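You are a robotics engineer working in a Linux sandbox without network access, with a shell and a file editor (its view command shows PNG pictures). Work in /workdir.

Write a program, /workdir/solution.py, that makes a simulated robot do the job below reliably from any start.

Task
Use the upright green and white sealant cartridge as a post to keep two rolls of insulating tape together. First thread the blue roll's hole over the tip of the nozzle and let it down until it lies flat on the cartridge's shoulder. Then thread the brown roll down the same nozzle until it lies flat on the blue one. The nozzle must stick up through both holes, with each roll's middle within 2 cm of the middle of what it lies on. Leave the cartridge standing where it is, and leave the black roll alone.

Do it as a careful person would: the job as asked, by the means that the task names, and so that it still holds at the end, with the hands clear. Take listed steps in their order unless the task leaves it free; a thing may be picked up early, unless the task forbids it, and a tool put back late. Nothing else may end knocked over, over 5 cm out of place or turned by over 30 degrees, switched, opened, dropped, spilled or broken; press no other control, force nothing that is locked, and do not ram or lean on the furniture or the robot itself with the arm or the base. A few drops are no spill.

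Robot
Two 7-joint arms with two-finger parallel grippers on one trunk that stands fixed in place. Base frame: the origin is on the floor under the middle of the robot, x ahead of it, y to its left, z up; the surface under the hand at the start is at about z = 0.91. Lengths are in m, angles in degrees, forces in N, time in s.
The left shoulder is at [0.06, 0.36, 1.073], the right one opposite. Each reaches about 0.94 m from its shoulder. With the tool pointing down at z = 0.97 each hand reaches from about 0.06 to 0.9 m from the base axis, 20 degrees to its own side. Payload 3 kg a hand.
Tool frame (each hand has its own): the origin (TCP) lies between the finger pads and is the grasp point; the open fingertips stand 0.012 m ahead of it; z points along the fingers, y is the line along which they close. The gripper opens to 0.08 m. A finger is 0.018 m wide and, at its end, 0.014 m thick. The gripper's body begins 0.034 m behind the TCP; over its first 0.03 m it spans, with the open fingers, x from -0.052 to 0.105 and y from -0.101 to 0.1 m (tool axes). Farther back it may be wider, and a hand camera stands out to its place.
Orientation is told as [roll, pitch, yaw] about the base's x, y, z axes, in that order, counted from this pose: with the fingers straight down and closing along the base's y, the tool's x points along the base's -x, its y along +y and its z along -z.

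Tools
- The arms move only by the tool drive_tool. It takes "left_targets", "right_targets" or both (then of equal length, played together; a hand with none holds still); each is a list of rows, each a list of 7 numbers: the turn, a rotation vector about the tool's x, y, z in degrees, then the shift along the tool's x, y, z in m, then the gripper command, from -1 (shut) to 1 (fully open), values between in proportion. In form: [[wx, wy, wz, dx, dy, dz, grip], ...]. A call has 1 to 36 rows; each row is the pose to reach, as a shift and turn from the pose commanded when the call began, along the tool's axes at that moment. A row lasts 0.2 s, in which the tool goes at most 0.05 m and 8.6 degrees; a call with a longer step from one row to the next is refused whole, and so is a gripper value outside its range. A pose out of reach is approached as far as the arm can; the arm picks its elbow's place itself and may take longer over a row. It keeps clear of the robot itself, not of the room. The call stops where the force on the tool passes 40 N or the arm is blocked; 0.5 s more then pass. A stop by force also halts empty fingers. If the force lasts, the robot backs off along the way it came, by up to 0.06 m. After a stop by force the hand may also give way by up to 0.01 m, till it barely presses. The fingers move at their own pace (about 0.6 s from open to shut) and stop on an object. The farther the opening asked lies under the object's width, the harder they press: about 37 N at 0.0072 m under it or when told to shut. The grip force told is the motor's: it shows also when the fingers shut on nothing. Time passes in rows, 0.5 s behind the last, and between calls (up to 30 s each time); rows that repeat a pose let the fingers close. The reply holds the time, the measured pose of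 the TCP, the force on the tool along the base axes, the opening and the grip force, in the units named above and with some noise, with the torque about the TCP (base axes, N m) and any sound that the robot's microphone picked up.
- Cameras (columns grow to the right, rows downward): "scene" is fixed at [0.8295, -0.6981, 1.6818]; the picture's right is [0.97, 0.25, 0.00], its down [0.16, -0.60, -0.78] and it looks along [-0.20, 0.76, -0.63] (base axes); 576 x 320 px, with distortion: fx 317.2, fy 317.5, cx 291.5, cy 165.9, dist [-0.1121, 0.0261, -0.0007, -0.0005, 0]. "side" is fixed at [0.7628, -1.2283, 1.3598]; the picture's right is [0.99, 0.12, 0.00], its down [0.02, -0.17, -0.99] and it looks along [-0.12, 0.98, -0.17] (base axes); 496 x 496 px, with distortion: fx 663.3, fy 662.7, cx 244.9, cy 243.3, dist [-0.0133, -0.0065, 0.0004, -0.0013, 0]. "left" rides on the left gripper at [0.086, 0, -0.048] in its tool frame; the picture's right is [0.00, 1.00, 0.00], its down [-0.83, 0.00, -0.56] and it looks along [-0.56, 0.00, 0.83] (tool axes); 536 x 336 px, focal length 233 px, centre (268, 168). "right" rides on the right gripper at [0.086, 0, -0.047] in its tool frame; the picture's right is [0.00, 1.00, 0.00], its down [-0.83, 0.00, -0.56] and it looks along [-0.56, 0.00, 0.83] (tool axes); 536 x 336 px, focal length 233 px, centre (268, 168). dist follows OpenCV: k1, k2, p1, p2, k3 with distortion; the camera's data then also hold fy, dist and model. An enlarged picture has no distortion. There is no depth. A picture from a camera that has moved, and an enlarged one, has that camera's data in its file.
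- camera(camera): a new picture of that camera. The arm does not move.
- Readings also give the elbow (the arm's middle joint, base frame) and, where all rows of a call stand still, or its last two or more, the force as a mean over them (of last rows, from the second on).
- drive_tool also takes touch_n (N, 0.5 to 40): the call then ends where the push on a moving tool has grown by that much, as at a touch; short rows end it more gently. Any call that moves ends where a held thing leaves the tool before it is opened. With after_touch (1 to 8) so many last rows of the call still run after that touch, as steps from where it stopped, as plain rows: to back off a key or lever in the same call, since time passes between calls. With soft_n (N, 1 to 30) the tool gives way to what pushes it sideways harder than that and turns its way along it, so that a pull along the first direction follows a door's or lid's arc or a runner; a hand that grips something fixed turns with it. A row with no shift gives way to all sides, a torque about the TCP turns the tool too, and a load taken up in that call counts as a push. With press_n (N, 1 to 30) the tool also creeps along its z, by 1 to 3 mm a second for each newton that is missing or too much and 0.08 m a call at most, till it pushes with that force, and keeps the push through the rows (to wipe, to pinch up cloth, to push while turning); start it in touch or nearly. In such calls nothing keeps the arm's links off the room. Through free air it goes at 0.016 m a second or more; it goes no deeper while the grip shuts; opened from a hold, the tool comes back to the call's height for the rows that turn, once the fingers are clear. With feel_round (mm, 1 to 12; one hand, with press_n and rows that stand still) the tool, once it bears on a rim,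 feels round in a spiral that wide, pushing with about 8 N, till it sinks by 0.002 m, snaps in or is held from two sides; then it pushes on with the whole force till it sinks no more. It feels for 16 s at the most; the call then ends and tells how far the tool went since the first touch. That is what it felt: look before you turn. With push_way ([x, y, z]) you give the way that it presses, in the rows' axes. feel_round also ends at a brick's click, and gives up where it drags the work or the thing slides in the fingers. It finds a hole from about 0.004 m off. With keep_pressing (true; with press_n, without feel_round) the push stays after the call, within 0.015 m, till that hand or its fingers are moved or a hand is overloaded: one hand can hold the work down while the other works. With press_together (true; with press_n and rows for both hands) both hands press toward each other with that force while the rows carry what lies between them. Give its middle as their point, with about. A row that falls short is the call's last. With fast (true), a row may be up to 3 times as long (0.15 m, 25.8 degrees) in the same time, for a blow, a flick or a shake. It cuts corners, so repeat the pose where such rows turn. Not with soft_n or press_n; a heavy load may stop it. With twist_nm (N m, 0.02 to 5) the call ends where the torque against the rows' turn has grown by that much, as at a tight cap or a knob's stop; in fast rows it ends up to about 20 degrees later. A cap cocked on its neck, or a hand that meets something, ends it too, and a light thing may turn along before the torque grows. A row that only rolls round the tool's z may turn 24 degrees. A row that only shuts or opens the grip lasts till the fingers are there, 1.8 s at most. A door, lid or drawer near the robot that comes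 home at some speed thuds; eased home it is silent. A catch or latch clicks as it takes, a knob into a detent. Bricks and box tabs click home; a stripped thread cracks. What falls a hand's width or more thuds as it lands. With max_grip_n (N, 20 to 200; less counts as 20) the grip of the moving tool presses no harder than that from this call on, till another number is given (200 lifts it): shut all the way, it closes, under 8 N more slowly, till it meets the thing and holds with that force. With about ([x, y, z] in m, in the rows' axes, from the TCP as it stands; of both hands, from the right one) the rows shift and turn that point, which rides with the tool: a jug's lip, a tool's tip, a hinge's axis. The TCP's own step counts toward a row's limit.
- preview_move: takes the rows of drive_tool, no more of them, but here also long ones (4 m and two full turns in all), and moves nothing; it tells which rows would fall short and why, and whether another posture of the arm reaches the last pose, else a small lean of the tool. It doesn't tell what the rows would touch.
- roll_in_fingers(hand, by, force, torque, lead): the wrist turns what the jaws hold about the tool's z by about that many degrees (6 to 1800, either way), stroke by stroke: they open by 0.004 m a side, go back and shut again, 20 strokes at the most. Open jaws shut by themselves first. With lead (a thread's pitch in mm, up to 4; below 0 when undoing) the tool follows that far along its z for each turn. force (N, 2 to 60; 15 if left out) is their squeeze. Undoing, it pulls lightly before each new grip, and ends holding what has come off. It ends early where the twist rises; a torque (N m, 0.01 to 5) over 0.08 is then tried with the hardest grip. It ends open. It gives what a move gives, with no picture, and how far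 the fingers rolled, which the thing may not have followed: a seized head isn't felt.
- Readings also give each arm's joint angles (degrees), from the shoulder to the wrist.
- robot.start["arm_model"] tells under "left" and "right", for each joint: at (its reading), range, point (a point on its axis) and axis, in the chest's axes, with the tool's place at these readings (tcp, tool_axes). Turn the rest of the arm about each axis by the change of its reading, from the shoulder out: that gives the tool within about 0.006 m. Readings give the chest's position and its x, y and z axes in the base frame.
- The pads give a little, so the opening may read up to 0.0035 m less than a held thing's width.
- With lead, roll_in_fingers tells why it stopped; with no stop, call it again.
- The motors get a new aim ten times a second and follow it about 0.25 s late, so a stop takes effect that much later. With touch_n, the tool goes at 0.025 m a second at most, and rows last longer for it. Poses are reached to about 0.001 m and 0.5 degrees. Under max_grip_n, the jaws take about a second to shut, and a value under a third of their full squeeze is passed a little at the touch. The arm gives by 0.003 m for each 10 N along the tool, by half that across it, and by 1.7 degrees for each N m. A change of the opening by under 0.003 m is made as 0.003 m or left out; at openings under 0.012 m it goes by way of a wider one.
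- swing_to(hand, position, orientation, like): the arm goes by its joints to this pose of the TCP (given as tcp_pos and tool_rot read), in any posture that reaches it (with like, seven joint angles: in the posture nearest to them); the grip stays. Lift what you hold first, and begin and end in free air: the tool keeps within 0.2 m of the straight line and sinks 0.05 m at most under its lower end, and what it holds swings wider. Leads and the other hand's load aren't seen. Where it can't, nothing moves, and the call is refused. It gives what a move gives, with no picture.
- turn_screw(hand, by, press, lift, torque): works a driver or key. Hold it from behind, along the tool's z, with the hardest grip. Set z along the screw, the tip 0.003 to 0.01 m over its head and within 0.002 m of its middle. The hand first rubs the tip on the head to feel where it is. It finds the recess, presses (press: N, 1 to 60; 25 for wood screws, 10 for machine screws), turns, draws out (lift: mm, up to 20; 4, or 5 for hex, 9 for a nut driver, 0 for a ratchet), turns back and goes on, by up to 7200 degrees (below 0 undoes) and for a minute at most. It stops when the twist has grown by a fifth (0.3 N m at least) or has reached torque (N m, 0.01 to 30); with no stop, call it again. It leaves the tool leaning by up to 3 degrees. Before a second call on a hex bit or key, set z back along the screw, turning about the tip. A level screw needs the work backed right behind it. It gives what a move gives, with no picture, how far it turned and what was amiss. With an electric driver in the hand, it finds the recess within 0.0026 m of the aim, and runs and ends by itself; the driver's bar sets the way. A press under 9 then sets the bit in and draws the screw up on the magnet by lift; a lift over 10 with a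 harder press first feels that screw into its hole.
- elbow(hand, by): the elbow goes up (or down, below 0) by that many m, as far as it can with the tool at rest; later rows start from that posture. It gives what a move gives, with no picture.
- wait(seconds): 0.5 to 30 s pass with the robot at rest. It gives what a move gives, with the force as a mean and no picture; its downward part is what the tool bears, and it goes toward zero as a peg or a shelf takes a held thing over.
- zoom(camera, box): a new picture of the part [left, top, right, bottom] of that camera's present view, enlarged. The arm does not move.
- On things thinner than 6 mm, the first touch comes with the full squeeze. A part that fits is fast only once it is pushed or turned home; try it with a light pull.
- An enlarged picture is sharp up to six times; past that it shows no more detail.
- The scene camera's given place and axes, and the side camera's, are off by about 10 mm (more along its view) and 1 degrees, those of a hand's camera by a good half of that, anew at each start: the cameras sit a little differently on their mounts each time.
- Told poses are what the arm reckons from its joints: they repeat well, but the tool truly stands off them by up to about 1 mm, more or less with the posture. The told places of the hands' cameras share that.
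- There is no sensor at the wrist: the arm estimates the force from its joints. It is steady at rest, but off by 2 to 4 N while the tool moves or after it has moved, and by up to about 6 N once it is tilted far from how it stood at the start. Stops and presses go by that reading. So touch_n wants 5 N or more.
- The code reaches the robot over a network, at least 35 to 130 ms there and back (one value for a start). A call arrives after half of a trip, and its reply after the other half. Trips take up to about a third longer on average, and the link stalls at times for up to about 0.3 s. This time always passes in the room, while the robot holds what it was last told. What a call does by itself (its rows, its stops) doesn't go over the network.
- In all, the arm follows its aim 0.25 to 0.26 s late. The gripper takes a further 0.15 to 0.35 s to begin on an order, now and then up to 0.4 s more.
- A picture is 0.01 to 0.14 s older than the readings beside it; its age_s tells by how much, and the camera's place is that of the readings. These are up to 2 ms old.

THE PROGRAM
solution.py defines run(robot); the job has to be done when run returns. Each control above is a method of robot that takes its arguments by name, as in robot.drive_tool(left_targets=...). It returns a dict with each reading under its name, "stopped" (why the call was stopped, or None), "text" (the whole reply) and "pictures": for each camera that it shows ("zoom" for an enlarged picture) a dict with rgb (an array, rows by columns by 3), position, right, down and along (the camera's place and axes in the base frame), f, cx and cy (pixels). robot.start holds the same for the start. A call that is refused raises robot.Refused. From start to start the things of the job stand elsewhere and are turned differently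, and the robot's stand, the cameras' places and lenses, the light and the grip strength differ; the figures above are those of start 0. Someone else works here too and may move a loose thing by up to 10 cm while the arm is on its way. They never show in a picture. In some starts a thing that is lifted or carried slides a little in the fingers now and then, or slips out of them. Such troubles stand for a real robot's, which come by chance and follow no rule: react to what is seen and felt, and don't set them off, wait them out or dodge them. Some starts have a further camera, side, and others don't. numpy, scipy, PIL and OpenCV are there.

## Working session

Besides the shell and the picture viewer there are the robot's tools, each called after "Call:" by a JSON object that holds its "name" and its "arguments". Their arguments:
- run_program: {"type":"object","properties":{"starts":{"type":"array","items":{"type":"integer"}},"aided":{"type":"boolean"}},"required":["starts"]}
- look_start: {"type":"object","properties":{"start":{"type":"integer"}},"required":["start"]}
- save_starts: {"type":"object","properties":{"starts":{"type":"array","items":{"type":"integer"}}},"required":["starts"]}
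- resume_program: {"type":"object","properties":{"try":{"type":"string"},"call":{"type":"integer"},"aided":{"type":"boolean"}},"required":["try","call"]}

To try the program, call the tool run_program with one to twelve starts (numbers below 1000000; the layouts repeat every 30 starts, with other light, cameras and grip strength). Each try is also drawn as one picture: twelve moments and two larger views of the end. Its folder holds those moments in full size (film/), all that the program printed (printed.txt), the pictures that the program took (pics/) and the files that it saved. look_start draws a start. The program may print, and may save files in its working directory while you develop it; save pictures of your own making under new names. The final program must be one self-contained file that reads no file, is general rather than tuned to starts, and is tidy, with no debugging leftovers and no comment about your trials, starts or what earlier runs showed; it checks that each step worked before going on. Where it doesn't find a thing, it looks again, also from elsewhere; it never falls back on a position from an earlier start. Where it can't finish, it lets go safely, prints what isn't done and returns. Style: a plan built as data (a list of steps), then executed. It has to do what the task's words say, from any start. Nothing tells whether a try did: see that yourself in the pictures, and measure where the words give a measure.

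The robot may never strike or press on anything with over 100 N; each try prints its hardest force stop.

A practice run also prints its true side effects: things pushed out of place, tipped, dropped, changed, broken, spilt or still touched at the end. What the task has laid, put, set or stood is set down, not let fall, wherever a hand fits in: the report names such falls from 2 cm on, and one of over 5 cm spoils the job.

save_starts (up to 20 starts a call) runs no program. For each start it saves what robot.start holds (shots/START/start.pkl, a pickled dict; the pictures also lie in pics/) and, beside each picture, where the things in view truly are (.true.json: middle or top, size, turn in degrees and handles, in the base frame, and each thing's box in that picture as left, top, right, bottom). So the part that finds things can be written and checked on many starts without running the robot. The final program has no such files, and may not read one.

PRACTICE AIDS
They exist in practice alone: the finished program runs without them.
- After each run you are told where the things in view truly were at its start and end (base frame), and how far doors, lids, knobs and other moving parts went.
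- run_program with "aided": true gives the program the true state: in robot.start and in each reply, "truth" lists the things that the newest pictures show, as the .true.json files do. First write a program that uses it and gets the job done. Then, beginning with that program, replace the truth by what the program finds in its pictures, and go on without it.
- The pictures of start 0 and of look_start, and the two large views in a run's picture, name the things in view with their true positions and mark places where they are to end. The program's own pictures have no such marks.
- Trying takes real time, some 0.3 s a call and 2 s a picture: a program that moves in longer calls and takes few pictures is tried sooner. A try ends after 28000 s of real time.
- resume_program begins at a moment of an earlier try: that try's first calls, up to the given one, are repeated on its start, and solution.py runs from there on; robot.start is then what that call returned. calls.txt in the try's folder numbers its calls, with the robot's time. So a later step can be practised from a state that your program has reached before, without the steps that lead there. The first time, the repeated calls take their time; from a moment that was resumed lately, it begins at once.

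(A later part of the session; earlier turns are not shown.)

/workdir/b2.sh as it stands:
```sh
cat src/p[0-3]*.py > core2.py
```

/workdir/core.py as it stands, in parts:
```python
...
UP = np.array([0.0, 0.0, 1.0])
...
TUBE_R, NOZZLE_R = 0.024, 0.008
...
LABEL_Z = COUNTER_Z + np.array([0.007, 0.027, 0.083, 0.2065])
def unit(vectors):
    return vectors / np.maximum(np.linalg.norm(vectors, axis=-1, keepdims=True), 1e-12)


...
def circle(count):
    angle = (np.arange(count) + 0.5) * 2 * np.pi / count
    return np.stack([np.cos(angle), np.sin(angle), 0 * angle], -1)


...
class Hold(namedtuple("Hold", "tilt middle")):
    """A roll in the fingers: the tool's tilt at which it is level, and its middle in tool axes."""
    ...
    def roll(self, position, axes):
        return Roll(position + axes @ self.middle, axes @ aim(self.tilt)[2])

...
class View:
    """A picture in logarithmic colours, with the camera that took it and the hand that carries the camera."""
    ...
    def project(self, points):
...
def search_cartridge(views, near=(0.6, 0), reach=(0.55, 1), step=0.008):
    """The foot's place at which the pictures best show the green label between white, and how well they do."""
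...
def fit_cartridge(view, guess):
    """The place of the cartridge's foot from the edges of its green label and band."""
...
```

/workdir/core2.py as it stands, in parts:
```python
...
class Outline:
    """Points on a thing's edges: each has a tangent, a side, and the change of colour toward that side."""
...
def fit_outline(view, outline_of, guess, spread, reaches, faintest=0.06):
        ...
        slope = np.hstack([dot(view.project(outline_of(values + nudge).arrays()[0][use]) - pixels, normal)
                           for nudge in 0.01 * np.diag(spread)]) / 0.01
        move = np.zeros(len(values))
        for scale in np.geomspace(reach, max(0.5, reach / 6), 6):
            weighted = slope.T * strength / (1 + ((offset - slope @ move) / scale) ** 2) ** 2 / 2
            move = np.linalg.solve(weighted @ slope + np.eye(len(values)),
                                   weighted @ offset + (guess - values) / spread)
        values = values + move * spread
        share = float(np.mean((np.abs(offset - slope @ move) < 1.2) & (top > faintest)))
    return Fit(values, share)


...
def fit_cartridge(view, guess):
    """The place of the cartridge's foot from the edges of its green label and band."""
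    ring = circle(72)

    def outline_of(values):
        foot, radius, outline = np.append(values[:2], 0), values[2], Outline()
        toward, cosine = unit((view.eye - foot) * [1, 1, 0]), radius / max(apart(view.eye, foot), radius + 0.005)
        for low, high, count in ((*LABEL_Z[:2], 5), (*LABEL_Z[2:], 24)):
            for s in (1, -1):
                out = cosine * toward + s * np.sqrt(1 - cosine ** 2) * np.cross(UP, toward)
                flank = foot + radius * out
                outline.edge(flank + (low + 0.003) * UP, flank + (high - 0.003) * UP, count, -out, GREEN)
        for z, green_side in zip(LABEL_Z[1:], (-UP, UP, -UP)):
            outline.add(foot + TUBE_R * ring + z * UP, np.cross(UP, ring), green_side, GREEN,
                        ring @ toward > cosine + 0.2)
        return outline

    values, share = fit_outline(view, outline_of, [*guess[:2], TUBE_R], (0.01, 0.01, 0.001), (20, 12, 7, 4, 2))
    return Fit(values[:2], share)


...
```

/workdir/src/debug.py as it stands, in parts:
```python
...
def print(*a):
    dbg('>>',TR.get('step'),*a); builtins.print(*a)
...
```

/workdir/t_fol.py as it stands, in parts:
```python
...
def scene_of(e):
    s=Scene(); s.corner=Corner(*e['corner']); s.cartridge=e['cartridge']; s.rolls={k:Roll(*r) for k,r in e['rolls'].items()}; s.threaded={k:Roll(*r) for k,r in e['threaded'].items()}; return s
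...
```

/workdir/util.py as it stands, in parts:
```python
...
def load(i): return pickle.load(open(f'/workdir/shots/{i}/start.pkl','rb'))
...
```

Call:
{"name": "run_program", "arguments": {"starts": [300,301,302,303,304,305,306,307,308,309,310,311]}}

```text
start 300: the program ran to its end; ended at 82 s after 57 calls; force stops 0; side effects: none; picture: runs/029_start300/film.png
truly, at the start (base frame, m): roll of insulating tape middle [0.491, 0.107, 0.919], turned -79.0 degrees; caulk cartridge middle [0.891, -0.021, 1.051], turned 11.0 degrees; roll of insulating tape middle [0.731, -0.216, 0.919], turned 52.0 degrees
truly, at the end (base frame, m): roll of insulating tape middle [0.891, -0.022, 1.136], turned -108.0 degrees; caulk cartridge middle [0.891, -0.021, 1.051], turned 11.0 degrees; roll of insulating tape middle [0.89, -0.023, 1.155], turned 126.0 degrees; roll of insulating tape middle [0.833, -0.13, 0.919], turned -90.0 degrees
Done: both rolls lie on the cartridge, with the nozzle through their holes.

start 301: the program ran to its end; ended at 149 s after 91 calls; force stops 0; side effects: none; picture: runs/029_start301/film.png
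truly, at the start (base frame, m): roll of insulating tape middle [0.425, 0.175, 0.919], turned 177.0 degrees; caulk cartridge middle [0.629, -0.013, 1.051], turned 16.0 degrees; roll of insulating tape middle [0.615, -0.158, 0.919], turned -172.0 degrees
truly, at the end (base frame, m): roll of insulating tape middle [0.629, -0.013, 1.136], turned 124.0 degrees; caulk cartridge middle [0.629, -0.013, 1.051], turned 16.0 degrees; roll of insulating tape middle [0.628, -0.012, 1.155], turned -142.0 degrees; roll of insulating tape middle [0.735, -0.08, 0.919], turned -90.0 degrees
Setback: the brown roll lies differently now
Setback: the brown roll slipped out of the fingers
Done: both rolls lie on the cartridge, with the nozzle through their holes.

start 302: the program ran to its end; ended at 176 s after 123 calls; force stops 0; side effects: none; picture: runs/029_start302/film.png
truly, at the start (base frame, m): roll of insulating tape middle [0.451, 0.443, 0.919], turned -70.0 degrees; caulk cartridge middle [0.359, 0.483, 1.051], turned -39.0 degrees; roll of insulating tape middle [0.246, 0.174, 0.919], turned 31.0 degrees
truly, at the end (base frame, m): roll of insulating tape middle [0.36, 0.479, 1.136], turned -69.0 degrees; caulk cartridge middle [0.359, 0.483, 1.051], turned -39.0 degrees; roll of insulating tape middle [0.36, 0.479, 1.155], turned 3.0 degrees; roll of insulating tape middle [0.446, 0.22, 0.919], turned -90.0 degrees
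Setback: the blue roll slipped out of the fingers
Setback: the blue roll slipped out of the fingers
Setback: the blue roll slipped out of the fingers
Setback: the brown roll slipped out of the fingers
Setback: the brown roll slipped out of the fingers
Done: both rolls lie on the cartridge, with the nozzle through their holes.

start 303: the program ran to its end; ended at 72 s after 49 calls; force stops 0; side effects: none; picture: runs/029_start303/film.png
truly, at the start (base frame, m): roll of insulating tape middle [0.662, 0.017, 0.919], turned 119.0 degrees; caulk cartridge middle [0.774, 0.015, 1.051], turned -173.0 degrees; roll of insulating tape middle [0.462, -0.179, 0.919], turned -46.0 degrees; upper alcove socket left switch middle [0.889, 0.369, 1.258], turned to -7.0 degrees (shut -7.0, open 7.0); upper alcove socket right switch middle [0.889, 0.347, 1.258], turned to -7.0 degrees (shut -7.0, open 7.0)
truly, at the end (base frame, m): roll of insulating tape middle [0.774, 0.014, 1.136], turned 129.0 degrees; caulk cartridge middle [0.774, 0.015, 1.051], turned -173.0 degrees; roll of insulating tape middle [0.774, 0.013, 1.155], turned -100.0 degrees; roll of insulating tape middle [0.72, -0.18, 0.919], turned -90.0 degrees; upper alcove socket left switch middle [0.889, 0.369, 1.258], turned to -7.0 degrees (shut -7.0, open 7.0); upper alcove socket right switch middle [0.889, 0.347, 1.258], turned to -7.0 degrees (shut -7.0, open 7.0)
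truly, parts that move: upper alcove socket left switch turns from -7 (shut) to 7 (open) degrees: -7 at the start, -7 to -7 on the way, -7 at the end; upper alcove socket right switch turns from -7 (shut) to 7 (open) degrees: -7 at the start, -7 to -7 on the way, -7 at the end
Done: both rolls lie on the cartridge, with the nozzle through their holes.

start 304: the program ran to its end; ended at 79 s after 56 calls; force stops 0; side effects: none; picture: runs/029_start304/film.png
truly, at the start (base frame, m): roll of insulating tape middle [0.79, 0.189, 0.919], turned -65.0 degrees; caulk cartridge middle [0.938, 0.186, 1.051], turned 87.0 degrees; roll of insulating tape middle [0.784, -0.071, 0.919], turned -51.0 degrees
truly, at the end (base frame, m): roll of insulating tape middle [0.937, 0.187, 1.136], turned -88.0 degrees; caulk cartridge middle [0.938, 0.186, 1.051], turned 87.0 degrees; roll of insulating tape middle [0.936, 0.186, 1.155], turned -7.0 degrees; roll of insulating tape middle [0.903, 0.02, 0.919], turned -90.0 degrees
Done: both rolls lie on the cartridge, with the nozzle through their holes.

start 305: the program ran to its end; ended at 77 s after 54 calls; force stops 0; side effects: none; picture: runs/029_start305/film.png
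truly, at the start (base frame, m): roll of insulating tape middle [0.706, 0.114, 0.919], turned -157.0 degrees; caulk cartridge middle [0.811, 0.144, 1.051], turned -95.0 degrees; roll of insulating tape middle [0.56, -0.006, 0.919], turned 128.0 degrees
truly, at the end (base frame, m): roll of insulating tape middle [0.811, 0.143, 1.136], turned -166.0 degrees; caulk cartridge middle [0.811, 0.144, 1.051], turned -95.0 degrees; roll of insulating tape middle [0.811, 0.142, 1.155], turned 121.0 degrees; roll of insulating tape middle [0.759, -0.08, 0.919], turned -90.0 degrees
Done: both rolls lie on the cartridge, with the nozzle through their holes.

start 306: the program ran to its end; ended at 496 s after 288 calls; force stops 0; side effects: none; picture: runs/029_start306/film.png
truly, at the start (base frame, m): roll of insulating tape middle [0.881, 0.048, 0.919], turned 33.0 degrees; caulk cartridge middle [0.671, -0.04, 1.051], turned 56.0 degrees; roll of insulating tape middle [0.591, -0.183, 0.919], turned 89.0 degrees
truly, at the end (base frame, m): roll of insulating tape middle [0.67, -0.041, 1.136], turned 26.0 degrees; caulk cartridge middle [0.671, -0.04, 1.051], turned 56.0 degrees; roll of insulating tape middle [0.67, -0.04, 1.155], turned 135.0 degrees
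Setback: the left arm found no way
Setback: the blue roll slipped out of the fingers
Setback: the cartridge is not to be seen
Setback: the cartridge is not to be seen
Setback: the blue roll does not sit properly in the fingers
Setback: the blue roll slipped out of the fingers
Setback: the blue roll slipped out of the fingers
Setback: the cartridge is not to be seen
Setback: the cartridge is not to be seen
Setback: the cartridge is not to be seen
Setback: the cartridge is not to be seen
Setback: the blue roll does not sit properly in the fingers
Done: both rolls lie on the cartridge, with the nozzle through their holes.

start 307: the program ran to its end; ended at 90 s after 71 calls; force stops 0; side effects: none; picture: runs/029_start307/film.png
truly, at the start (base frame, m): roll of insulating tape middle [0.419, -0.05, 0.919], turned -179.0 degrees; caulk cartridge middle [0.917, -0.196, 1.051], turned 3.0 degrees; roll of insulating tape middle [0.543, -0.292, 0.919], turned 44.0 degrees
truly, at the end (base frame, m): roll of insulating tape middle [0.915, -0.197, 1.136], turned 159.0 degrees; caulk cartridge middle [0.917, -0.196, 1.051], turned 3.0 degrees; roll of insulating tape middle [0.914, -0.197, 1.155], turned 99.0 degrees; roll of insulating tape middle [0.843, -0.23, 0.919], turned -90.0 degrees
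Setback: the blue roll does not lie flat and centred on its seat
Done: both rolls lie on the cartridge, with the nozzle through their holes.

start 308: the program ran to its end; ended at 98 s after 70 calls; force stops 0; side effects: none; picture: runs/029_start308/film.png
truly, at the start (base frame, m): roll of insulating tape middle [0.85, 0.312, 0.919], turned -94.0 degrees; caulk cartridge middle [0.793, 0.425, 1.051], turned -116.0 degrees; roll of insulating tape middle [0.722, 0.209, 0.919], turned -22.0 degrees
truly, at the end (base frame, m): roll of insulating tape middle [0.793, 0.425, 1.136], turned 19.0 degrees; caulk cartridge middle [0.793, 0.425, 1.051], turned -116.0 degrees; roll of insulating tape middle [0.793, 0.424, 1.155], turned -21.0 degrees; roll of insulating tape middle [0.851, 0.17, 0.919], turned -90.0 degrees
Setback: the way on is not clear
Done: both rolls lie on the cartridge, with the nozzle through their holes.

start 309: the program ran to its end; ended at 78 s after 52 calls; force stops 0; side effects: none; picture: runs/029_start309/film.png
truly, at the start (base frame, m): roll of insulating tape middle [0.637, 0.02, 0.919], turned -85.0 degrees; caulk cartridge middle [0.728, 0.146, 1.051], turned 123.0 degrees; roll of insulating tape middle [0.465, -0.068, 0.919], turned -41.0 degrees
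truly, at the end (base frame, m): roll of insulating tape middle [0.727, 0.146, 1.136], turned -72.0 degrees; caulk cartridge middle [0.728, 0.146, 1.051], turned 123.0 degrees; roll of insulating tape middle [0.728, 0.147, 1.155], turned -32.0 degrees; roll of insulating tape middle [0.7, -0.116, 0.919], turned -90.0 degrees
Done: both rolls lie on the cartridge, with the nozzle through their holes.

start 310: the program ran to its end; ended at 70 s after 50 calls; force stops 0; side effects: none; picture: runs/029_start310/film.png
truly, at the start (base frame, m): roll of insulating tape middle [0.695, 0.1, 0.919], turned 134.0 degrees; caulk cartridge middle [0.827, -0.068, 1.051], turned 34.0 degrees; roll of insulating tape middle [0.721, -0.028, 0.919], turned -142.0 degrees
truly, at the end (base frame, m): roll of insulating tape middle [0.826, -0.068, 1.136], turned 125.0 degrees; caulk cartridge middle [0.827, -0.068, 1.051], turned 34.0 degrees; roll of insulating tape middle [0.826, -0.068, 1.155], turned -142.0 degrees; roll of insulating tape middle [0.95, -0.09, 0.919], turned -90.0 degrees
Done: both rolls lie on the cartridge, with the nozzle through their holes.

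start 311: the program ran to its end; ended at 72 s after 53 calls; force stops 0; side effects: none; picture: runs/029_start311/film.png
truly, at the start (base frame, m): roll of insulating tape middle [0.792, 0.141, 0.919], turned 95.0 degrees; caulk cartridge middle [0.895, 0.278, 1.051], turned 143.0 degrees; roll of insulating tape middle [0.655, 0.097, 0.919], turned 127.0 degrees
truly, at the end (base frame, m): roll of insulating tape middle [0.894, 0.275, 1.136], turned 98.0 degrees; caulk cartridge middle [0.895, 0.278, 1.051], turned 143.0 degrees; roll of insulating tape middle [0.893, 0.272, 1.155], turned 112.0 degrees; roll of insulating tape middle [0.958, 0.02, 0.919], turned -90.0 degrees
Done: both rolls lie on the cartridge, with the nozzle through their holes.
```

```bash
cd /workdir; grep -v "mount\|corner\|lying\|cpu" runs/029_start306/debug.txt | cut -c1-170 | head -230
```

```text
 pic0 scene survey t=0.0
 pic1 right survey t=0.0
 pic2 left survey t=0.0
     cart 0.86 [675.2 -41.3]
     cart 0.57 [674.  -43.8]
     cart 0.81 [676.5 -31.1]
PLAN l29 cost 38.1 -68>-97 RELAY slide [82.4  0.7 92. ] n=7 foot [0. 0.] lean 0 entry [ 56.1  77.4 -95.9  59.5 111.3  98.7  97.8]
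   drift [ 56.1  77.4 -95.9  59.5 111.3  98.7  97.8] [-0.2 -4.   6.2 -0.6 -6.6 -3.  -0.8]
 pic3 left approach t=45.6
     roll blue @[881.3  48.9 919.5] 0
     cart 0.80 [671.1 -39.7]
 pic4 left approach t=47.5
     roll blue @[880.8  48.2 919.5] 0
     cart 0.76 [672.1 -39.9]
 pic5 left approach t=48.9
     roll blue @[880.6  48.1 919.5] 0
 pic6 scene approach t=48.9
     cart 0.79 [674.2 -44.1]
  grip 0.080 t=54.6 w 80.2 F 0.0 z 932.3 [2.8 0.8 0.1] [2.8 0.5 0.2] gap 8.0
 pic7 left inspect t=58.6
     roll blue @[830.2   7.5 919.5] 0
     cart 0.03 [672.1 -39.3]
PLAN l33 cost 28.0 -88>-102 RELAY slide [79.6 -1.3 92. ] n=7 foot [0. 0.] lean 0 entry [ 60.   56.  -80.5  63.6  88.3 104.4  80.9]
 pic8 left approach t=91.9
     roll blue @[830.1   8.  919.5] 0
 pic9 left approach t=94.2
     roll blue @[829.9   7.  919.5] 0
     cart 0.75 [671.1 -39.8]
 pic10 left approach t=96.0
     roll blue @[829.7   6.6 919.5] 0
     cart 0.73 [672.1 -39.7]
  grip 0.080 t=100.9 w 80.2 F 0.1 z 931.8 [ 2.3 -0.9 -0.6] [ 2.3 -0.8 -0.6] gap 12.7
 pic11 left inspect t=104.4
     roll blue @[802.9 -11.6 919.5] 0
     cart 0.70 [670.8 -39.5]
PLAN r52 cost 23.4 92>115 post n=9 foot [  9.  -18.2] lean 0 entry [-7.5 47.5 29.7 50.2 30.4 78.1 95. ]
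   REFUSED swing_to [ 83.9  -1.1 -30.9  56.   71.9 124.8  56. ] [ 86.4 -23.3  -6.   81.5  33.1 138.2  41.5] it found no way there; nothing moved
   REFUSED swing_to [ 82.2 -11.7 -16.4  68.4  53.4 132.2  48.4] [ 86.4 -23.3  -6.   81.5  33.1 138.2  41.5] it found no way there; nothing moved
   REFUSED swing_to [ 83.3 -17.5 -10.6  75.2  43.7 135.3  44.9] [ 86.4 -23.3  -6.   81.5  33.1 138.2  41.5] it found no way there; nothing moved
   REFUSED swing_to [ 83.8 -20.4  -7.7  78.4  38.6 136.7  43.1] [ 86.4 -23.3  -6.   81.5  33.1 138.2  41.5] it found no way there; nothing moved
   REFUSED swing_to [ 83.8 -20.4  -7.7  78.4  38.6 136.7  43.1] [ 85.1 -21.8  -6.9  80.   35.9 137.4  42.3] it found no way there; nothing moved
   REFUSED swing_to [ 83.8 -20.4  -7.7  78.4  38.6 136.7  43.1] [ 84.5 -21.1  -7.3  79.2  37.2 137.1  42.7] it found no way there; nothing moved
>> approach Setback: the left arm found no way
PLAN r52 cost 23.4 92>115 post n=9 foot [  9.  -18.2] lean 0 entry [-7.5 47.5 29.7 50.2 30.4 78.1 95. ]
 pic12 right approach t=147.8
     roll blue @[801.8 -15.1 919.5] 0
     cart 0.63 [671.2 -40.5]
 pic13 right approach t=150.4
     roll blue @[802.4 -14.3 919.5] 0
     cart 0.52 [670.4 -40.4]
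 pic14 right approach t=152.1
     roll blue @[802.5 -14.2 919.5] 0
     cart 0.73 [671.4 -40.4]
  grip 0.056 t=156.1 w 66.9 F 21.0 z 925.9 [-0.5 -1.3 -0.6] [-0.8 -1.7 -1.3] gap 6.5
 pic15 right carry t=157.3
     HOLD 0.93 [ 3.5 -0.1 -5.1] 51.2 err @[802.6 -12.9 956.2] 1
   STOP carry 159.0 drive_tool stopped in row 5 (right hand): the held thing left the tool; the commanded pose is now the measured one [-1.9  0.2 -0.5] 
      q [-14.1  44.8  31.4  83.   31.2  69.2  66.5]
>> carry Setback: the blue roll slipped out of the fingers
  grip 0.080 t=160.5 w 80.2 F 0.1 z 958.8 [-1.9  0.2 -0.5] [-1.6  1.  -0.5] gap 32.8
 pic16 right find t=164.2
     search blue 0.97 @[767.7 -55.4 919.5] 0
     roll blue @[767.7 -55.4 919.5] 0
     cart 0.71 [672.  -41.9]
PLAN r42 cost 21.3 108>102 post n=9 foot [  9.  -18.2] lean 0 entry [ 18.7  50.8 -17.1  51.9  54.2  89.9  73.4]
 pic17 right approach t=174.1
     roll blue @[768.4 -54.  919.5] 0
     cart 0.50 [671.1 -40.3]
 pic18 right approach t=175.7
     roll blue @[768.4 -53.5 919.5] 0
     cart 0.61 [671.  -39.8]
 pic19 right approach t=177.1
     roll blue @[768.4 -53.5 919.5] 0
     cart 0.67 [671.7 -40.6]
  grip 0.056 t=181.2 w 66.9 F 21.1 z 925.8 [ 0.7 -2.2  0.6] [ 0.7 -2.2  0.7] gap 8.5
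 pic20 right carry t=182.4
     HOLD 0.89 [ 3.4 -0.1 -5. ] 40.8 err @[767.9 -52.4 955.7] 1
 pic21 right thread t=183.9
     HOLD 0.90 [ 3.1  0.  -5.1] 41.3 err @[ 700.1 -125.6  954.6] 0
     cart 0.47 [671.9 -40.3]
 pic22 scene thread t=183.9
>> thread Setback: the cartridge is not to be seen
  grip 0.080 t=190.0 w 79.0 F 0.0 z 926.1 [-1.4 -0.2  3.4] [ 0.  -1.7  3.8] gap 8.6
PLAN r42 cost 19.6 92>100 post n=9 foot [  9.  -18.2] lean 0 entry [ 24.9  37.  -31.7  62.5  60.6  90.1  82.7]
 pic23 right approach t=201.5
     roll blue @[767.9 -55.1 919.5] 0
     cart 0.68 [671.9 -41.2]
 pic24 right approach t=203.9
     roll blue @[768.3 -53.8 919.5] 0
     cart 0.57 [670.7 -40.1]
 pic25 right approach t=206.3
     search blue 0.80 @[768.4 -53.9 919.5] 0
     roll blue @[768.4 -53.9 919.5] 0
     cart 0.60 [671.7 -40.4]
  grip 0.056 t=211.1 w 66.9 F 21.1 z 925.5 [-1.  -1.3  4.1] [-1.3 -1.4  4. ] gap 4.5
 pic26 right carry t=212.3
     HOLD 0.87 [ 3.  -0.1 -4.9] 41.1 err @[768.7 -51.9 954.6] 1
 pic27 right thread t=214.0
     HOLD 0.90 [ 3. -0. -5.] 41.2 err @[ 695.4 -127.1  954.9] 0
     cart 0.47 [671.9 -40.2]
 pic28 scene thread t=214.0
>> thread Setback: the cartridge is not to be seen
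  grip 0.080 t=220.3 w 79.0 F 0.1 z 926.3 [-0.2 -1.7  3.4] [ 0.6 -0.7  2.9] gap 5.6
PLAN r47 cost 19.3 88>102 post n=9 foot [  9.  -18.2] lean 0 entry [ 28.7  31.3 -33.5  73.7  64.6  84.1  81.5]
 pic29 right approach t=231.8
     roll blue @[767.6 -54.8 919.5] 0
     cart 0.65 [672.  -41.1]
 pic30 right approach t=234.4
     roll blue @[768.2 -54.  919.5] 0
     cart 0.56 [671.1 -39.9]
 pic31 right approach t=236.0
     roll blue @[768.1 -54.  919.5] 0
     cart 0.72 [671.1 -40.4]
  grip 0.056 t=239.9 w 67.3 F 21.1 z 925.5 [-0.2  0.8  1.1] [0.1 0.4 1.1] gap 4.9
 pic32 right carry t=241.2
     HOLD 0.12 [-0.4 -0.5 -7.5] 46.7 err @[769.2 -56.3 953.5] 0
>> carry Setback: the blue roll does not sit properly in the fingers
   STOP carry 241.7 drive_tool stopped in row 1 (right hand): the held thing left the tool; the commanded pose is now the measured one [ 0.8 -2.6  0.1] 
      q [ 27.2  53.9 -24.9  62.   67.4  83.5  66.3]
  grip 0.080 t=243.1 w 79.4 F 0.1 z 959.8 [ 0.8 -2.6  0.1] [ 0.7 -2.6  0.2] gap 22.4
 pic33 right find t=246.8
     search blue 0.96 @[773.4 -53.6 919.5] 0
     roll blue @[773.4 -53.6 919.5] 0
     cart 0.69 [671.5 -41. ]
PLAN r42 cost 23.0 105>102 post n=9 foot [  9.  -18.2] lean 0 entry [ 19.2  50.1 -17.4  53.4  54.8  87.8  74.7]
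 pic34 right approach t=255.2
     roll blue @[773.9 -52.8 919.5] 0
     cart 0.58 [670.8 -40.5]
 pic35 right approach t=256.8
     roll blue @[774.  -52.5 919.5] 0
     cart 0.55 [671.2 -40.3]
 pic36 right approach t=258.2
     roll blue @[773.6 -52.3 919.5] 0
     cart 0.57 [671.7 -40.4]
  grip 0.056 t=262.0 w 67.3 F 21.0 z 925.9 [-0.2 -0.9 -0.2] [ 0.1 -1.7  0.7] gap 5.4
   STOP carry 263.6 drive_tool stopped in row 3 (right hand): the held thing left the tool; the commanded pose is now the measured one [-1.3 -2.  -0.1] 
      q [ 21.2  52.2 -12.3  60.8  53.6  77.2  71. ]
>> carry Setback: the blue roll slipped out of the fingers
  grip 0.080 t=265.0 w 79.4 F 0.1 z 960.8 [-1.3 -2.  -0.1] [-1.4 -2.1 -0.1] gap 26.1
 pic37 right find t=268.8
     search blue 0.98 @[771.9 -50.8 919.5] 0
     roll blue @[771.9 -50.8 919.5] 0
     cart 0.69 [671.8 -41.4]
PLAN r42 cost 21.6 105>95 post n=9 foot [  9.  -18.1] lean 0 entry [ 21.4  50.2 -21.2  53.9  57.6  88.5  74.2]
 pic38 right approach t=277.4
     roll blue @[772.4 -49.7 919.5] 0
     cart 0.59 [670.9 -40.5]
 pic39 right approach t=279.0
     roll blue @[772.3 -49.4 919.5] 0
     cart 0.61 [671.  -40.4]
 pic40 right approach t=280.4
     search blue 0.80 @[772.4 -49.3 919.5] 0
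     roll blue @[772.4 -49.3 919.5] 0
     cart 0.63 [671.9 -40.3]
  grip 0.056 t=284.3 w 66.9 F 20.7 z 925.8 [-1.9 -0.5  0.8] [-1.9 -0.5  0.9] gap 7.5
>> carry Setback: the blue roll slipped out of the fingers
  grip 0.080 t=286.9 w 79.4 F 0.0 z 961.6 [-1.8 -0.9  1.6] [-1.8 -0.8  1.5] gap 24.4
 pic41 right find t=290.7
     search blue 1.00 @[771.7 -51.9 919.5] 0
     roll blue @[771.7 -51.9 919.5] 0
     cart 0.65 [672.  -41.1]
PLAN r42 cost 21.8 102>98 post n=9 foot [  9.  -18.2] lean 0 entry [ 17.5  46.3 -12.   59.2  51.1  82.8  76. ]
 pic42 right approach t=299.7
     roll blue @[771.5 -50.7 919.5] 0
     cart 0.60 [670.7 -40.3]
 pic43 right approach t=301.4
     roll blue @[771.6 -50.5 919.5] 0
     cart 0.59 [670.7 -40. ]
 pic44 right approach t=302.9
     search blue 0.77 @[771.6 -50.3 919.5] 0
     roll blue @[771.6 -50.3 919.5] 0
     cart 0.57 [671.3 -39.9]
  grip 0.056 t=307.8 w 66.5 F 21.5 z 925.6 [-1.1 -0.7  0.8] [-0.3 -0.6  0.7] gap 5.7
 pic45 right carry t=309.0
     HOLD 0.92 [ 2.9 -0.1 -4.9] 40.8 err @[771.6 -49.1 955.5] 1
 pic46 right thread t=310.8
     HOLD 0.90 [ 3.   0.  -5.1] 40.4 err @[ 696.8 -126.2  953.8] 1
     cart 0.49 [672.4 -40.3]
 pic47 scene thread t=310.8
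>> thread Setback: the cartridge is not to be seen
  grip 0.080 t=317.1 w 79.4 F 0.1 z 925.9 [-0.4 -1.3  3.5] [-0.8 -2.7  2.7] gap 7.3
PLAN r42 cost 20.6 105>100 post n=9 foot [  9.  -18.2] lean 0 entry [11.8 48.4 -2.3 54.9 44.1 83.6 77.3]
 pic48 right approach t=328.1
     roll blue @[771.2 -51.3 919.5] 0
     cart 0.55 [670.5 -40.2]
 pic49 right approach t=329.7
     roll blue @[771.5 -51.  919.5] 0
     cart 0.58 [670.9 -40.1]
 pic50 right approach t=331.0
     search blue 0.76 @[771.1 -51.2 919.5] 0
     roll blue @[771.1 -51.2 919.5] 0
     cart 0.65 [671.3 -40.1]
  grip 0.056 t=335.2 w 66.5 F 20.7 z 925.6 [-0.2 -1.7  0.3] [ 0.5 -1.9  0.6] gap 7.0
 pic51 right carry t=336.4
     HOLD 0.91 [ 3.1 -0.1 -5.1] 41.4 err @[771.1 -50.8 955.8] 1
 pic52 right thread t=338.1
     HOLD 0.91 [ 3.1  0.  -5. ] 41.0 err @[ 696.2 -126.5  954.5] 1
     cart 0.45 [672.  -40.3]
 pic53 scene thread t=338.1
>> thread Setback: the cartridge is not to be seen
  grip 0.080 t=344.4 w 79.0 F 0.1 z 926.1 [-0.9 -1.6  1.4] [-0.6 -1.9  2.2] gap 8.1
PLAN r42 cost 20.2 105>100 post n=9 foot [  9.  -18.2] lean 0 entry [11.8 48.  -2.3 55.4 43.9 83.3 77.2]
 pic54 right approach t=355.0
     roll blue @[771.4 -51.9 919.5] 0
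     cart 0.60 [670.5 -39.9]
 pic55 right approach t=356.6
     roll blue @[771.4 -51.8 919.5] 0
     cart 0.57 [670.7 -40.1]
 pic56 right approach t=358.0
     roll blue @[771.4 -51.7 919.5] 0
     cart 0.57 [671.7 -40.2]
  grip 0.056 t=361.8 w 66.1 F 21.3 z 926.6 [-2.2 -1.3  1. ] [-0.7 -0.8  0.3] gap 8.6
 pic57 right carry t=363.0
     HOLD 0.91 [ 2.8 -0.  -6. ] 41.2 err @[771.1 -50.4 954.5] 1
 pic58 right thread t=364.8
     HOLD 0.90 [ 2.9  0.  -6. ] 41.3 err @[ 701.2 -125.7  954.5] 0
     cart 0.47 [672.1 -40.1]
 pic59 scene thread t=364.8
>> thread Setback: the cartridge is not to be seen
  grip 0.080 t=370.9 w 80.2 F 0.0 z 926.2 [-1.5 -1.9  0.8] [-1.6 -1.8  1. ] gap 7.9
PLAN r42 cost 21.5 105>102 post n=9 foot [  9.  -18.2] lean 0 entry [ 19.5  49.5 -17.5  54.4  55.2  87.5  74.4]
 pic60 right approach t=382.3
     roll blue @[770.7 -51.5 919.5] 0
     cart 0.56 [670.5 -40.1]
 pic61 right approach t=383.9
     roll blue @[771.1 -51.6 919.5] 0
     cart 0.61 [671.2 -40.4]
 pic62 right approach t=385.4
     roll blue @[771.2 -51.5 919.5] 0
     cart 0.57 [671.9 -40.3]
```

```bash
cd /workdir && cat show.py t_fol.py
```

```text
import pickle,sys,numpy as np,cv2,glob
run=sys.argv[1]; L=pickle.load(open(glob.glob(f'/workdir/runs/{run}*/log.pkl')[-1],'rb'))
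ims=[]
for k in map(int,sys.argv[2:]):
    im=cv2.resize(L[k]['picture']['rgb'],(536,336))[...,::-1].copy(); cv2.putText(im,f"{k} {L[k]['step']}",(4,16),0,.5,(0,255,255),1); ims.append(im)
n=3 if len(ims)>4 else 2
while len(ims)%n: ims.append(ims[0]*0)
cv2.imwrite('/workdir/v/show.png',np.vstack([np.hstack(ims[i:i+n]) for i in range(0,len(ims),n)]))
import pickle,glob,sys
from core2 import *
np.set_printoptions(precision=1,suppress=True,linewidth=200)
def scene_of(e):
    s=Scene(); s.corner=Corner(*e['corner']); s.cartridge=e['cartridge']; s.rolls={k:Roll(*r) for k,r in e['rolls'].items()}; s.threaded={k:Roll(*r) for k,r in e['threaded'].items()}; return s
if __name__=='__main__':
  rows=[]
  for d in sorted(sum((glob.glob('runs/%s_*'%a) for a in sys.argv[1:]),[])):
    for k,e in enumerate(pickle.load(open(d+'/log.pkl','rb'))[:60]):
        c=e['subject']
        if e['step'] in('approach','inspect') and e['tool'] and c in e['rolls']:
            s=scene_of(e); v=View(e['picture'],e['tool'],e['mount']); v.screening_rolls=list(s.threaded.values()); v.cartridge=s.cartridge
            f=fit_roll(v,s.rolls[c],c); cc=counter_colour(v,s.corner); m=silhouette_match(v,*f.values,c,cc)
            o='brown' if c=='blue' else 'blue'
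            wrong=max([silhouette_match(v,*s.rolls[n],c,cc) for n in s.rolls if n!=c],default=0)
            rows.append((m,f.share,wrong,d[5:],k,e['step'],c))
  print(len(rows))
  for key,sg in ((0,1),(1,1),(2,-1)):
    print()
    for r in sorted(rows,key=lambda r:sg*r[key])[:10]: print('%.2f %.2f %.2f'%r[:3],*r[3:])
```

```bash
cd /workdir && export OMP_NUM_THREADS=1 && sh b2.sh && cat > t_c306.py <<'E'
from t_fol import *
L=pickle.load(open('runs/029_start306/log.pkl','rb'))
ims=[]
for k in (21,22,19,46):
    e=L[k]; s=scene_of(e); v=View(e['picture'],e['tool'],e['mount'])
    if e['held']: v.screening_rolls=[Hold(*e['hold']).roll(*e['tool'][:2])]
    here,around=(search_cartridge([v],s.cartridge[:2],(r,r),.004) for r in (.016,.13))
    print(k,here,around,fit_cartridge(v,s.cartridge))
    im=cv2.resize(e['picture']['rgb'][...,::-1],None,fx=1.6,fy=1.6).copy()
    ring=circle(72); foot=np.append(s.cartridge[:2],0)
    for z in LABEL_Z[1:]:
        P=foot+TUBE_R*ring+z*UP
        for p in v.project(P[ring@unit((v.eye-foot)*[1,1,0])>.3]): cv2.circle(im,tuple(((p+.5)*1.6).astype(int)),1,(0,0,255),-1)
    ims.append(cv2.resize(im,(858,538)))
cv2.imwrite('v/show.png',np.vstack([np.hstack(ims[:2]),np.hstack(ims[2:])]))
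E
python3 t_c306.py
```

```text
21 Fit(values=array([ 0.7, -0. ]), share=np.float64(0.21395851771036783)) Fit(values=array([0.7, 0. ]), share=np.float64(0.3)) Fit(values=array([ 0.7, -0. ]), share=0.4716981132075472)Traceback (most recent call last):
  File "/workdir/t_c306.py", line 6, in <module>
    if e['held']: v.screening_rolls=[Hold(*e['hold']).roll(*e['tool'][:2])]
                                                            ~~~~~~~~~^^^^
TypeError: 'NoneType' object is not subscriptable
```

View /workdir/v/show.png

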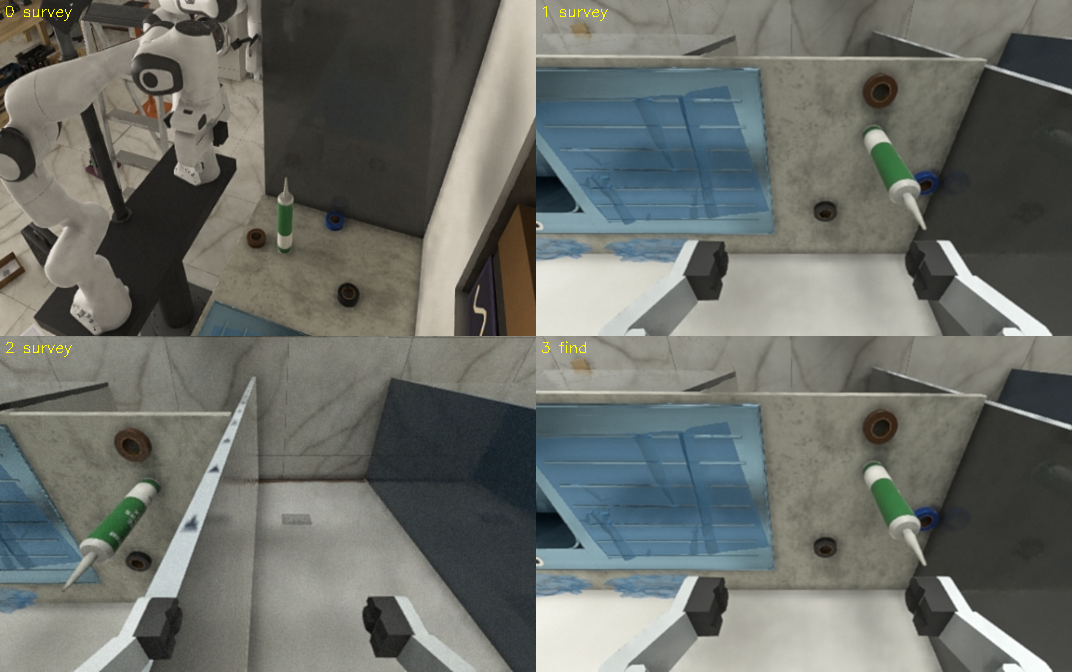

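```bash
cd /workdir && export OMP_NUM_THREADS=1 && sed -i "s/if e\['held'\]:/if e['held'] and e['tool']:/" t_c306.py && python3 t_c306.py
```

```text
21 Fit(values=array([ 0.7, -0. ]), share=np.float64(0.21395851771036783)) Fit(values=array([0.7, 0. ]), share=np.float64(0.3)) Fit(values=array([ 0.7, -0. ]), share=0.4716981132075472)
22 Fit(values=array([ 0.7, -0.1]), share=np.float64(0.0)) Fit(values=array([ 0.5, -0.2]), share=np.float64(0.0)) Fit(values=array([ 0.7, -0. ]), share=0.0)
19 Fit(values=array([ 0.7, -0. ]), share=np.float64(0.18622372150421146)) Fit(values=array([ 0.6, -0. ]), share=np.float64(0.29541347026824955)) Fit(values=array([ 0.7, -0. ]), share=0.6739130434782609)
46 Fit(values=array([ 0.7, -0. ]), share=np.float64(0.20062138239542643)) Fit(values=array([0.7, 0. ]), share=np.float64(0.3)) Fit(values=array([ 0.7, -0. ]), share=0.49056603773584906)
```

View /workdir/v/show.png

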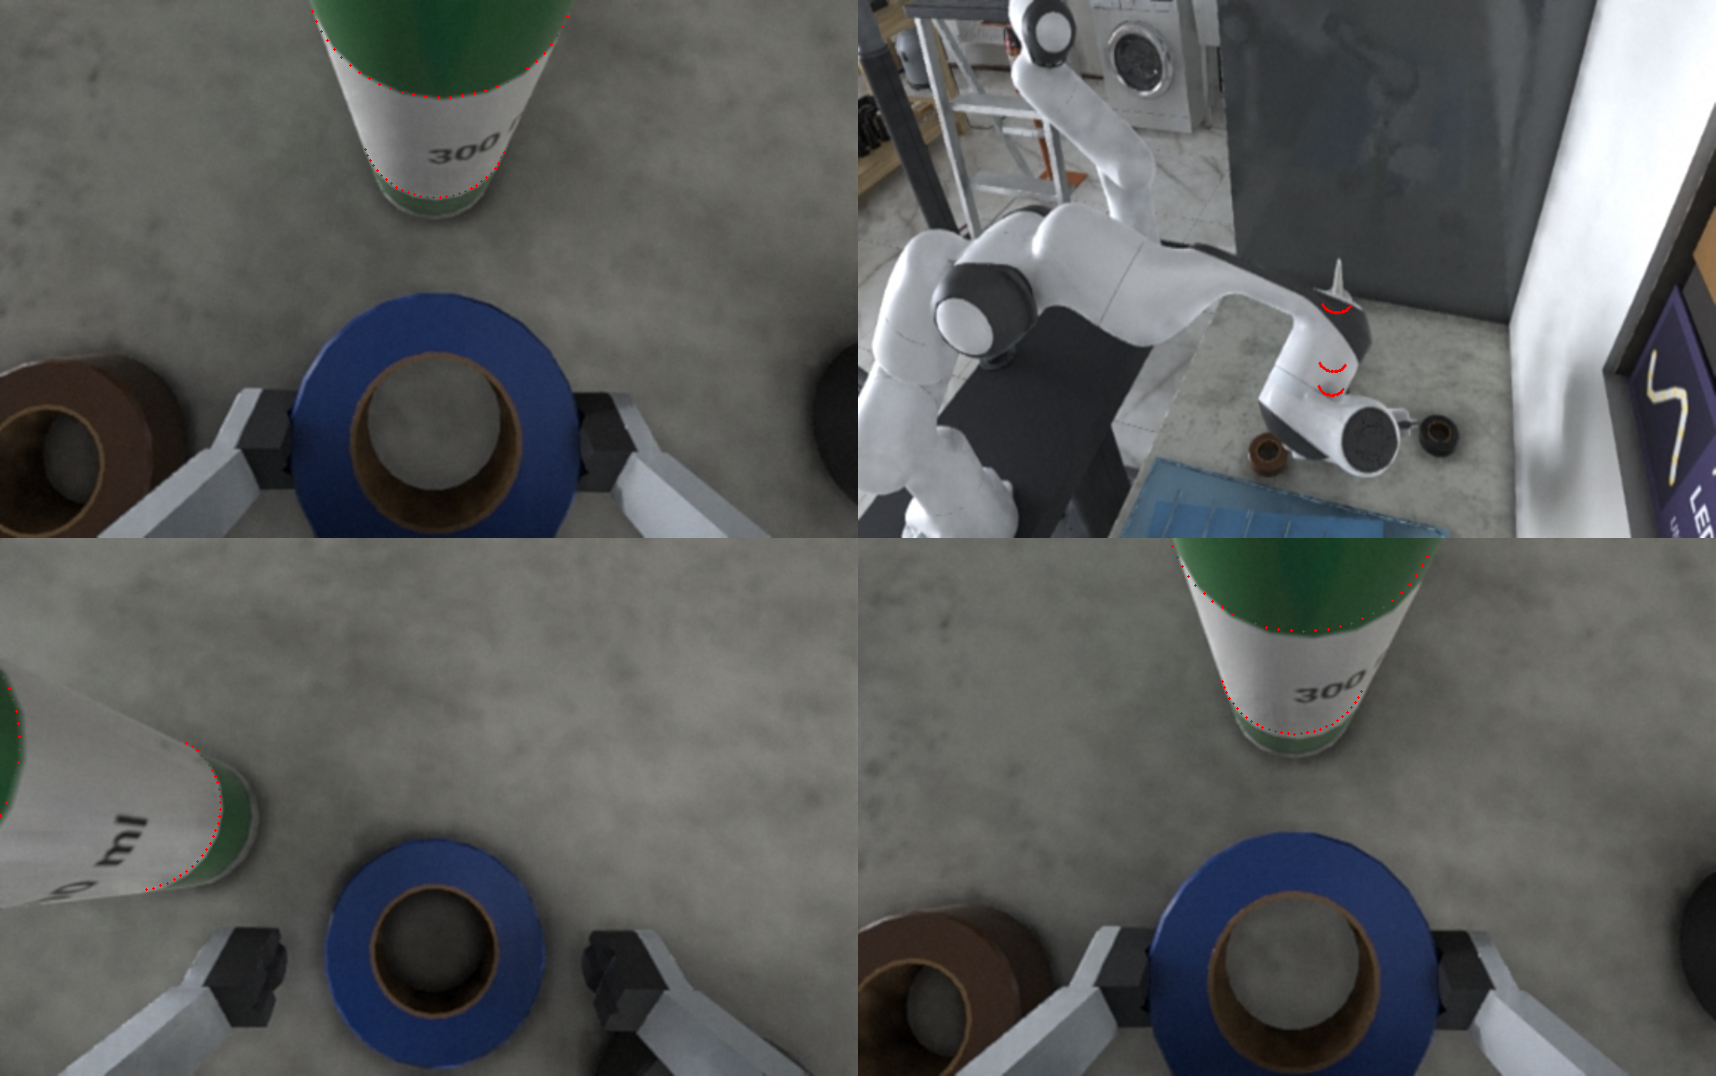

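```bash
cd /workdir && export OMP_NUM_THREADS=1 && cat > t_cs.py <<'E'
from t_fol import *
import re,core2
src=open('core2.py').read()
def variant(a,b):
    ns={}; s=src
    for x,y in zip(a,b):
        assert x in s,x; s=s.replace(x,y)
    exec(s,ns); return ns
V=[variant([],[]),
   variant(['< 1.2) & (top'],['< 2.0) & (top']),
   variant(['foot, radius, outline = np.append(values[:2], 0), values[2], Outline()','[*guess[:2], TUBE_R], (0.01, 0.01, 0.001)'],
           ['foot, radius, outline = values[[0,1,3]], values[2], Outline()','[*guess[:2], TUBE_R,0], (0.01, 0.01, 0.001,0.001)']),
   variant(['foot, radius, outline = np.append(values[:2], 0), values[2], Outline()','[*guess[:2], TUBE_R], (0.01, 0.01, 0.001)'],
           ['foot, radius, outline = values[[0,1,3]], values[2], Outline()','[*guess[:2], TUBE_R,0], (0.01, 0.01, 0.001,0.0003)'])]
rows=[]
for d in sorted(glob.glob('runs/02[0-4]_*')+glob.glob('runs/027_*')+glob.glob('runs/02[5689]_*')):
    try: L=pickle.load(open(d+'/log.pkl','rb'))
    except: continue
    n=0
    for k,e in enumerate(L):
        if e['step']=='thread' and e['tool'] and e['tool'][0][2]<1.15 and n<3:
            n+=1; s=scene_of(e); v=View(e['picture'],e['tool'],e['mount']); v.screening_rolls=[Hold(*e['hold']).roll(*e['tool'][:2])]
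            T=[t for t in (e['truth'] or []) if 'cartridge' in t['name']]
            t=np.array(T[0]['centre'][:2]) if T else np.full(2,np.nan)
            fw=unit((t-v.eye[:2]))
            r=[]
            for ns in V:
                f=ns['fit_cartridge'](v,s.cartridge); r+=[f.share,(f.values-t)@fw*1000,np.cross(fw,f.values-t)*1000]
            rows.append((d[5:],k,r))
R=np.array([r[2] for r in rows]); print(len(R))
np.set_printoptions(precision=2)
for i in range(len(V)):
    print(i,'share pct',np.percentile(R[:,3*i],[0,2,5,10,25,50]),'fwd',np.nanmean(R[:,3*i+1]).round(2),np.nanstd(R[:,3*i+1]).round(2),np.nanmax(abs(R[:,3*i+1])).round(2),'side',np.nanstd(R[:,3*i+2]).round(2))
for r in sorted(rows,key=lambda r:r[2][0])[:14]: print(r[0],r[1],np.array(r[2]))
E
python3 t_cs.py 2>&1 | grep -v Deprec
```

```text
  f=ns['fit_cartridge'](v,s.cartridge); r+=[f.share,(f.values-t)@fw*1000,np.cross(fw,f.values-t)*1000]
192
0 share pct [0.   0.42 0.46 0.5  0.57 0.7 ] fwd -0.31 1.0 4.93 side 0.75
1 share pct [0.   0.58 0.63 0.66 0.7  0.75] fwd -0.31 1.0 4.93 side 0.75
2 share pct [0.   0.45 0.52 0.55 0.65 0.72] fwd -0.59 1.0 5.14 side 0.74
3 share pct [0.   0.42 0.47 0.5  0.56 0.7 ] fwd -0.33 1.0 4.97 side 0.75
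021_start23 17 [ 0.   -0.38  0.13  0.   -0.38  0.13  0.   -0.38  0.13  0.   -0.38  0.13]
024_start58 13 [ 0.38  0.13  0.74  0.61  0.13  0.74  0.41 -0.03  0.65  0.38  0.12  0.75]
029_start307 24 [0.4   nan  nan 0.65  nan  nan 0.52  nan  nan 0.42  nan  nan]
020_start15 34 [ 0.41 -0.56  1.68  0.62 -0.56  1.68  0.45 -0.76  1.7   0.41 -0.56  1.67]
024_start58 19 [0.42 0.2  0.79 0.52 0.2  0.79 0.44 0.04 0.84 0.42 0.19 0.8 ]
026_start220 15 [0.43  nan  nan 0.71  nan  nan 0.72  nan  nan 0.47  nan  nan]
024_start58 7 [ 0.43 -0.21  0.59  0.54 -0.21  0.59  0.45 -0.4   0.64  0.43 -0.21  0.59]
029_start307 8 [0.44  nan  nan 0.66  nan  nan 0.61  nan  nan 0.44  nan  nan]
020_start15 24 [ 0.45 -0.41  1.16  0.67 -0.41  1.16  0.64 -0.95  1.03  0.45 -0.41  1.15]
024_start18 22 [ 0.46 -0.6   0.33  0.73 -0.6   0.33  0.59 -1.22  0.12  0.47 -0.61  0.37]
026_start220 7 [0.46  nan  nan 0.66  nan  nan 0.68  nan  nan 0.45  nan  nan]
025_start205 7 [0.47  nan  nan 0.64  nan  nan 0.69  nan  nan 0.47  nan  nan]
025_start205 21 [0.47  nan  nan 0.58  nan  nan 0.71  nan  nan 0.47  nan  nan]
029_start306 21 [0.47  nan  nan 0.68  nan  nan 0.49  nan  nan 0.47  nan  nan]
```

```bash
cd /workdir && export OMP_NUM_THREADS=1 && python3 - <<'E'
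import pickle,cv2,numpy as np
ims=[]
for d,k in (('021_start23',17),('024_start58',19),('029_start307',24),('026_start220',15)):
    e=pickle.load(open(f'runs/{d}/log.pkl','rb'))[k]; print(d,e['tool'][0],e['cartridge'],e['hold'])
    ims.append(e['picture']['rgb'][...,::-1])
cv2.imwrite('v/show.png',np.vstack([np.hstack(ims[:2]),np.hstack(ims[2:])]))
E
grep -A6 "pic17 " runs/021_start23/debug.txt; grep PLAN runs/021_start23/debug.txt
```

```text
021_start23 [ 0.5814 -0.1375  0.96  ] [ 0.48213775 -0.02137699  0.91      ] (np.float64(41.43160851665165), array([-0.00200678, -0.00109369,  0.00520033]))
024_start58 [0.8351 0.0548 0.9608] [0.92353126 0.02718339 0.91      ] (np.float64(51.86647924859759), array([-3.48402869e-03, -5.63164638e-05,  5.77929361e-03]))
029_start307 [ 0.8227 -0.1887  0.9585] [ 0.91790582 -0.19749785  0.91      ] (np.float64(52.60848642112433), array([-0.00275806, -0.00011619,  0.00558643]))
026_start220 [ 0.7409 -0.0318  0.9597] [ 0.82584459 -0.06682389  0.91      ] (np.float64(51.4325730470562), array([-0.00236095, -0.0001902 ,  0.00521763]))
 pic17 right thread t=82.3
     HOLD 0.79 [ 1.9  0.1 -6. ] 41.6 err [ 0.1 -0.1  0. ] 1/1
 pic18 scene thread t=82.3
     cart 0.82 [0.8 4.7]
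   dls dev thread [-38.7   8.6  59.8  94.9  31.7  94.7  70.1] [ 3.5 -0.8 -4.1 -0.1  0.8  0.4 -0.5]
 pic19 right thread t=87.1
     HOLD 0.77 [ 1.1  0.4 -5.6] 41.3 err [ 0.4 -0.3  0.2] 0/1
PLAN r56 cost 23.0 68>123 post n=9 foot [  9.  -18.2] lean 0 entry [ 18.2  32.8   5.8  73.4  53.7  43.  103.7]
PLAN r42 cost 20.8 -108>130 post n=9 foot [ 15.  -20.1] lean 0 entry [  5.8  52.2  43.6  54.4 -57.4 118.8 -37.4]
```

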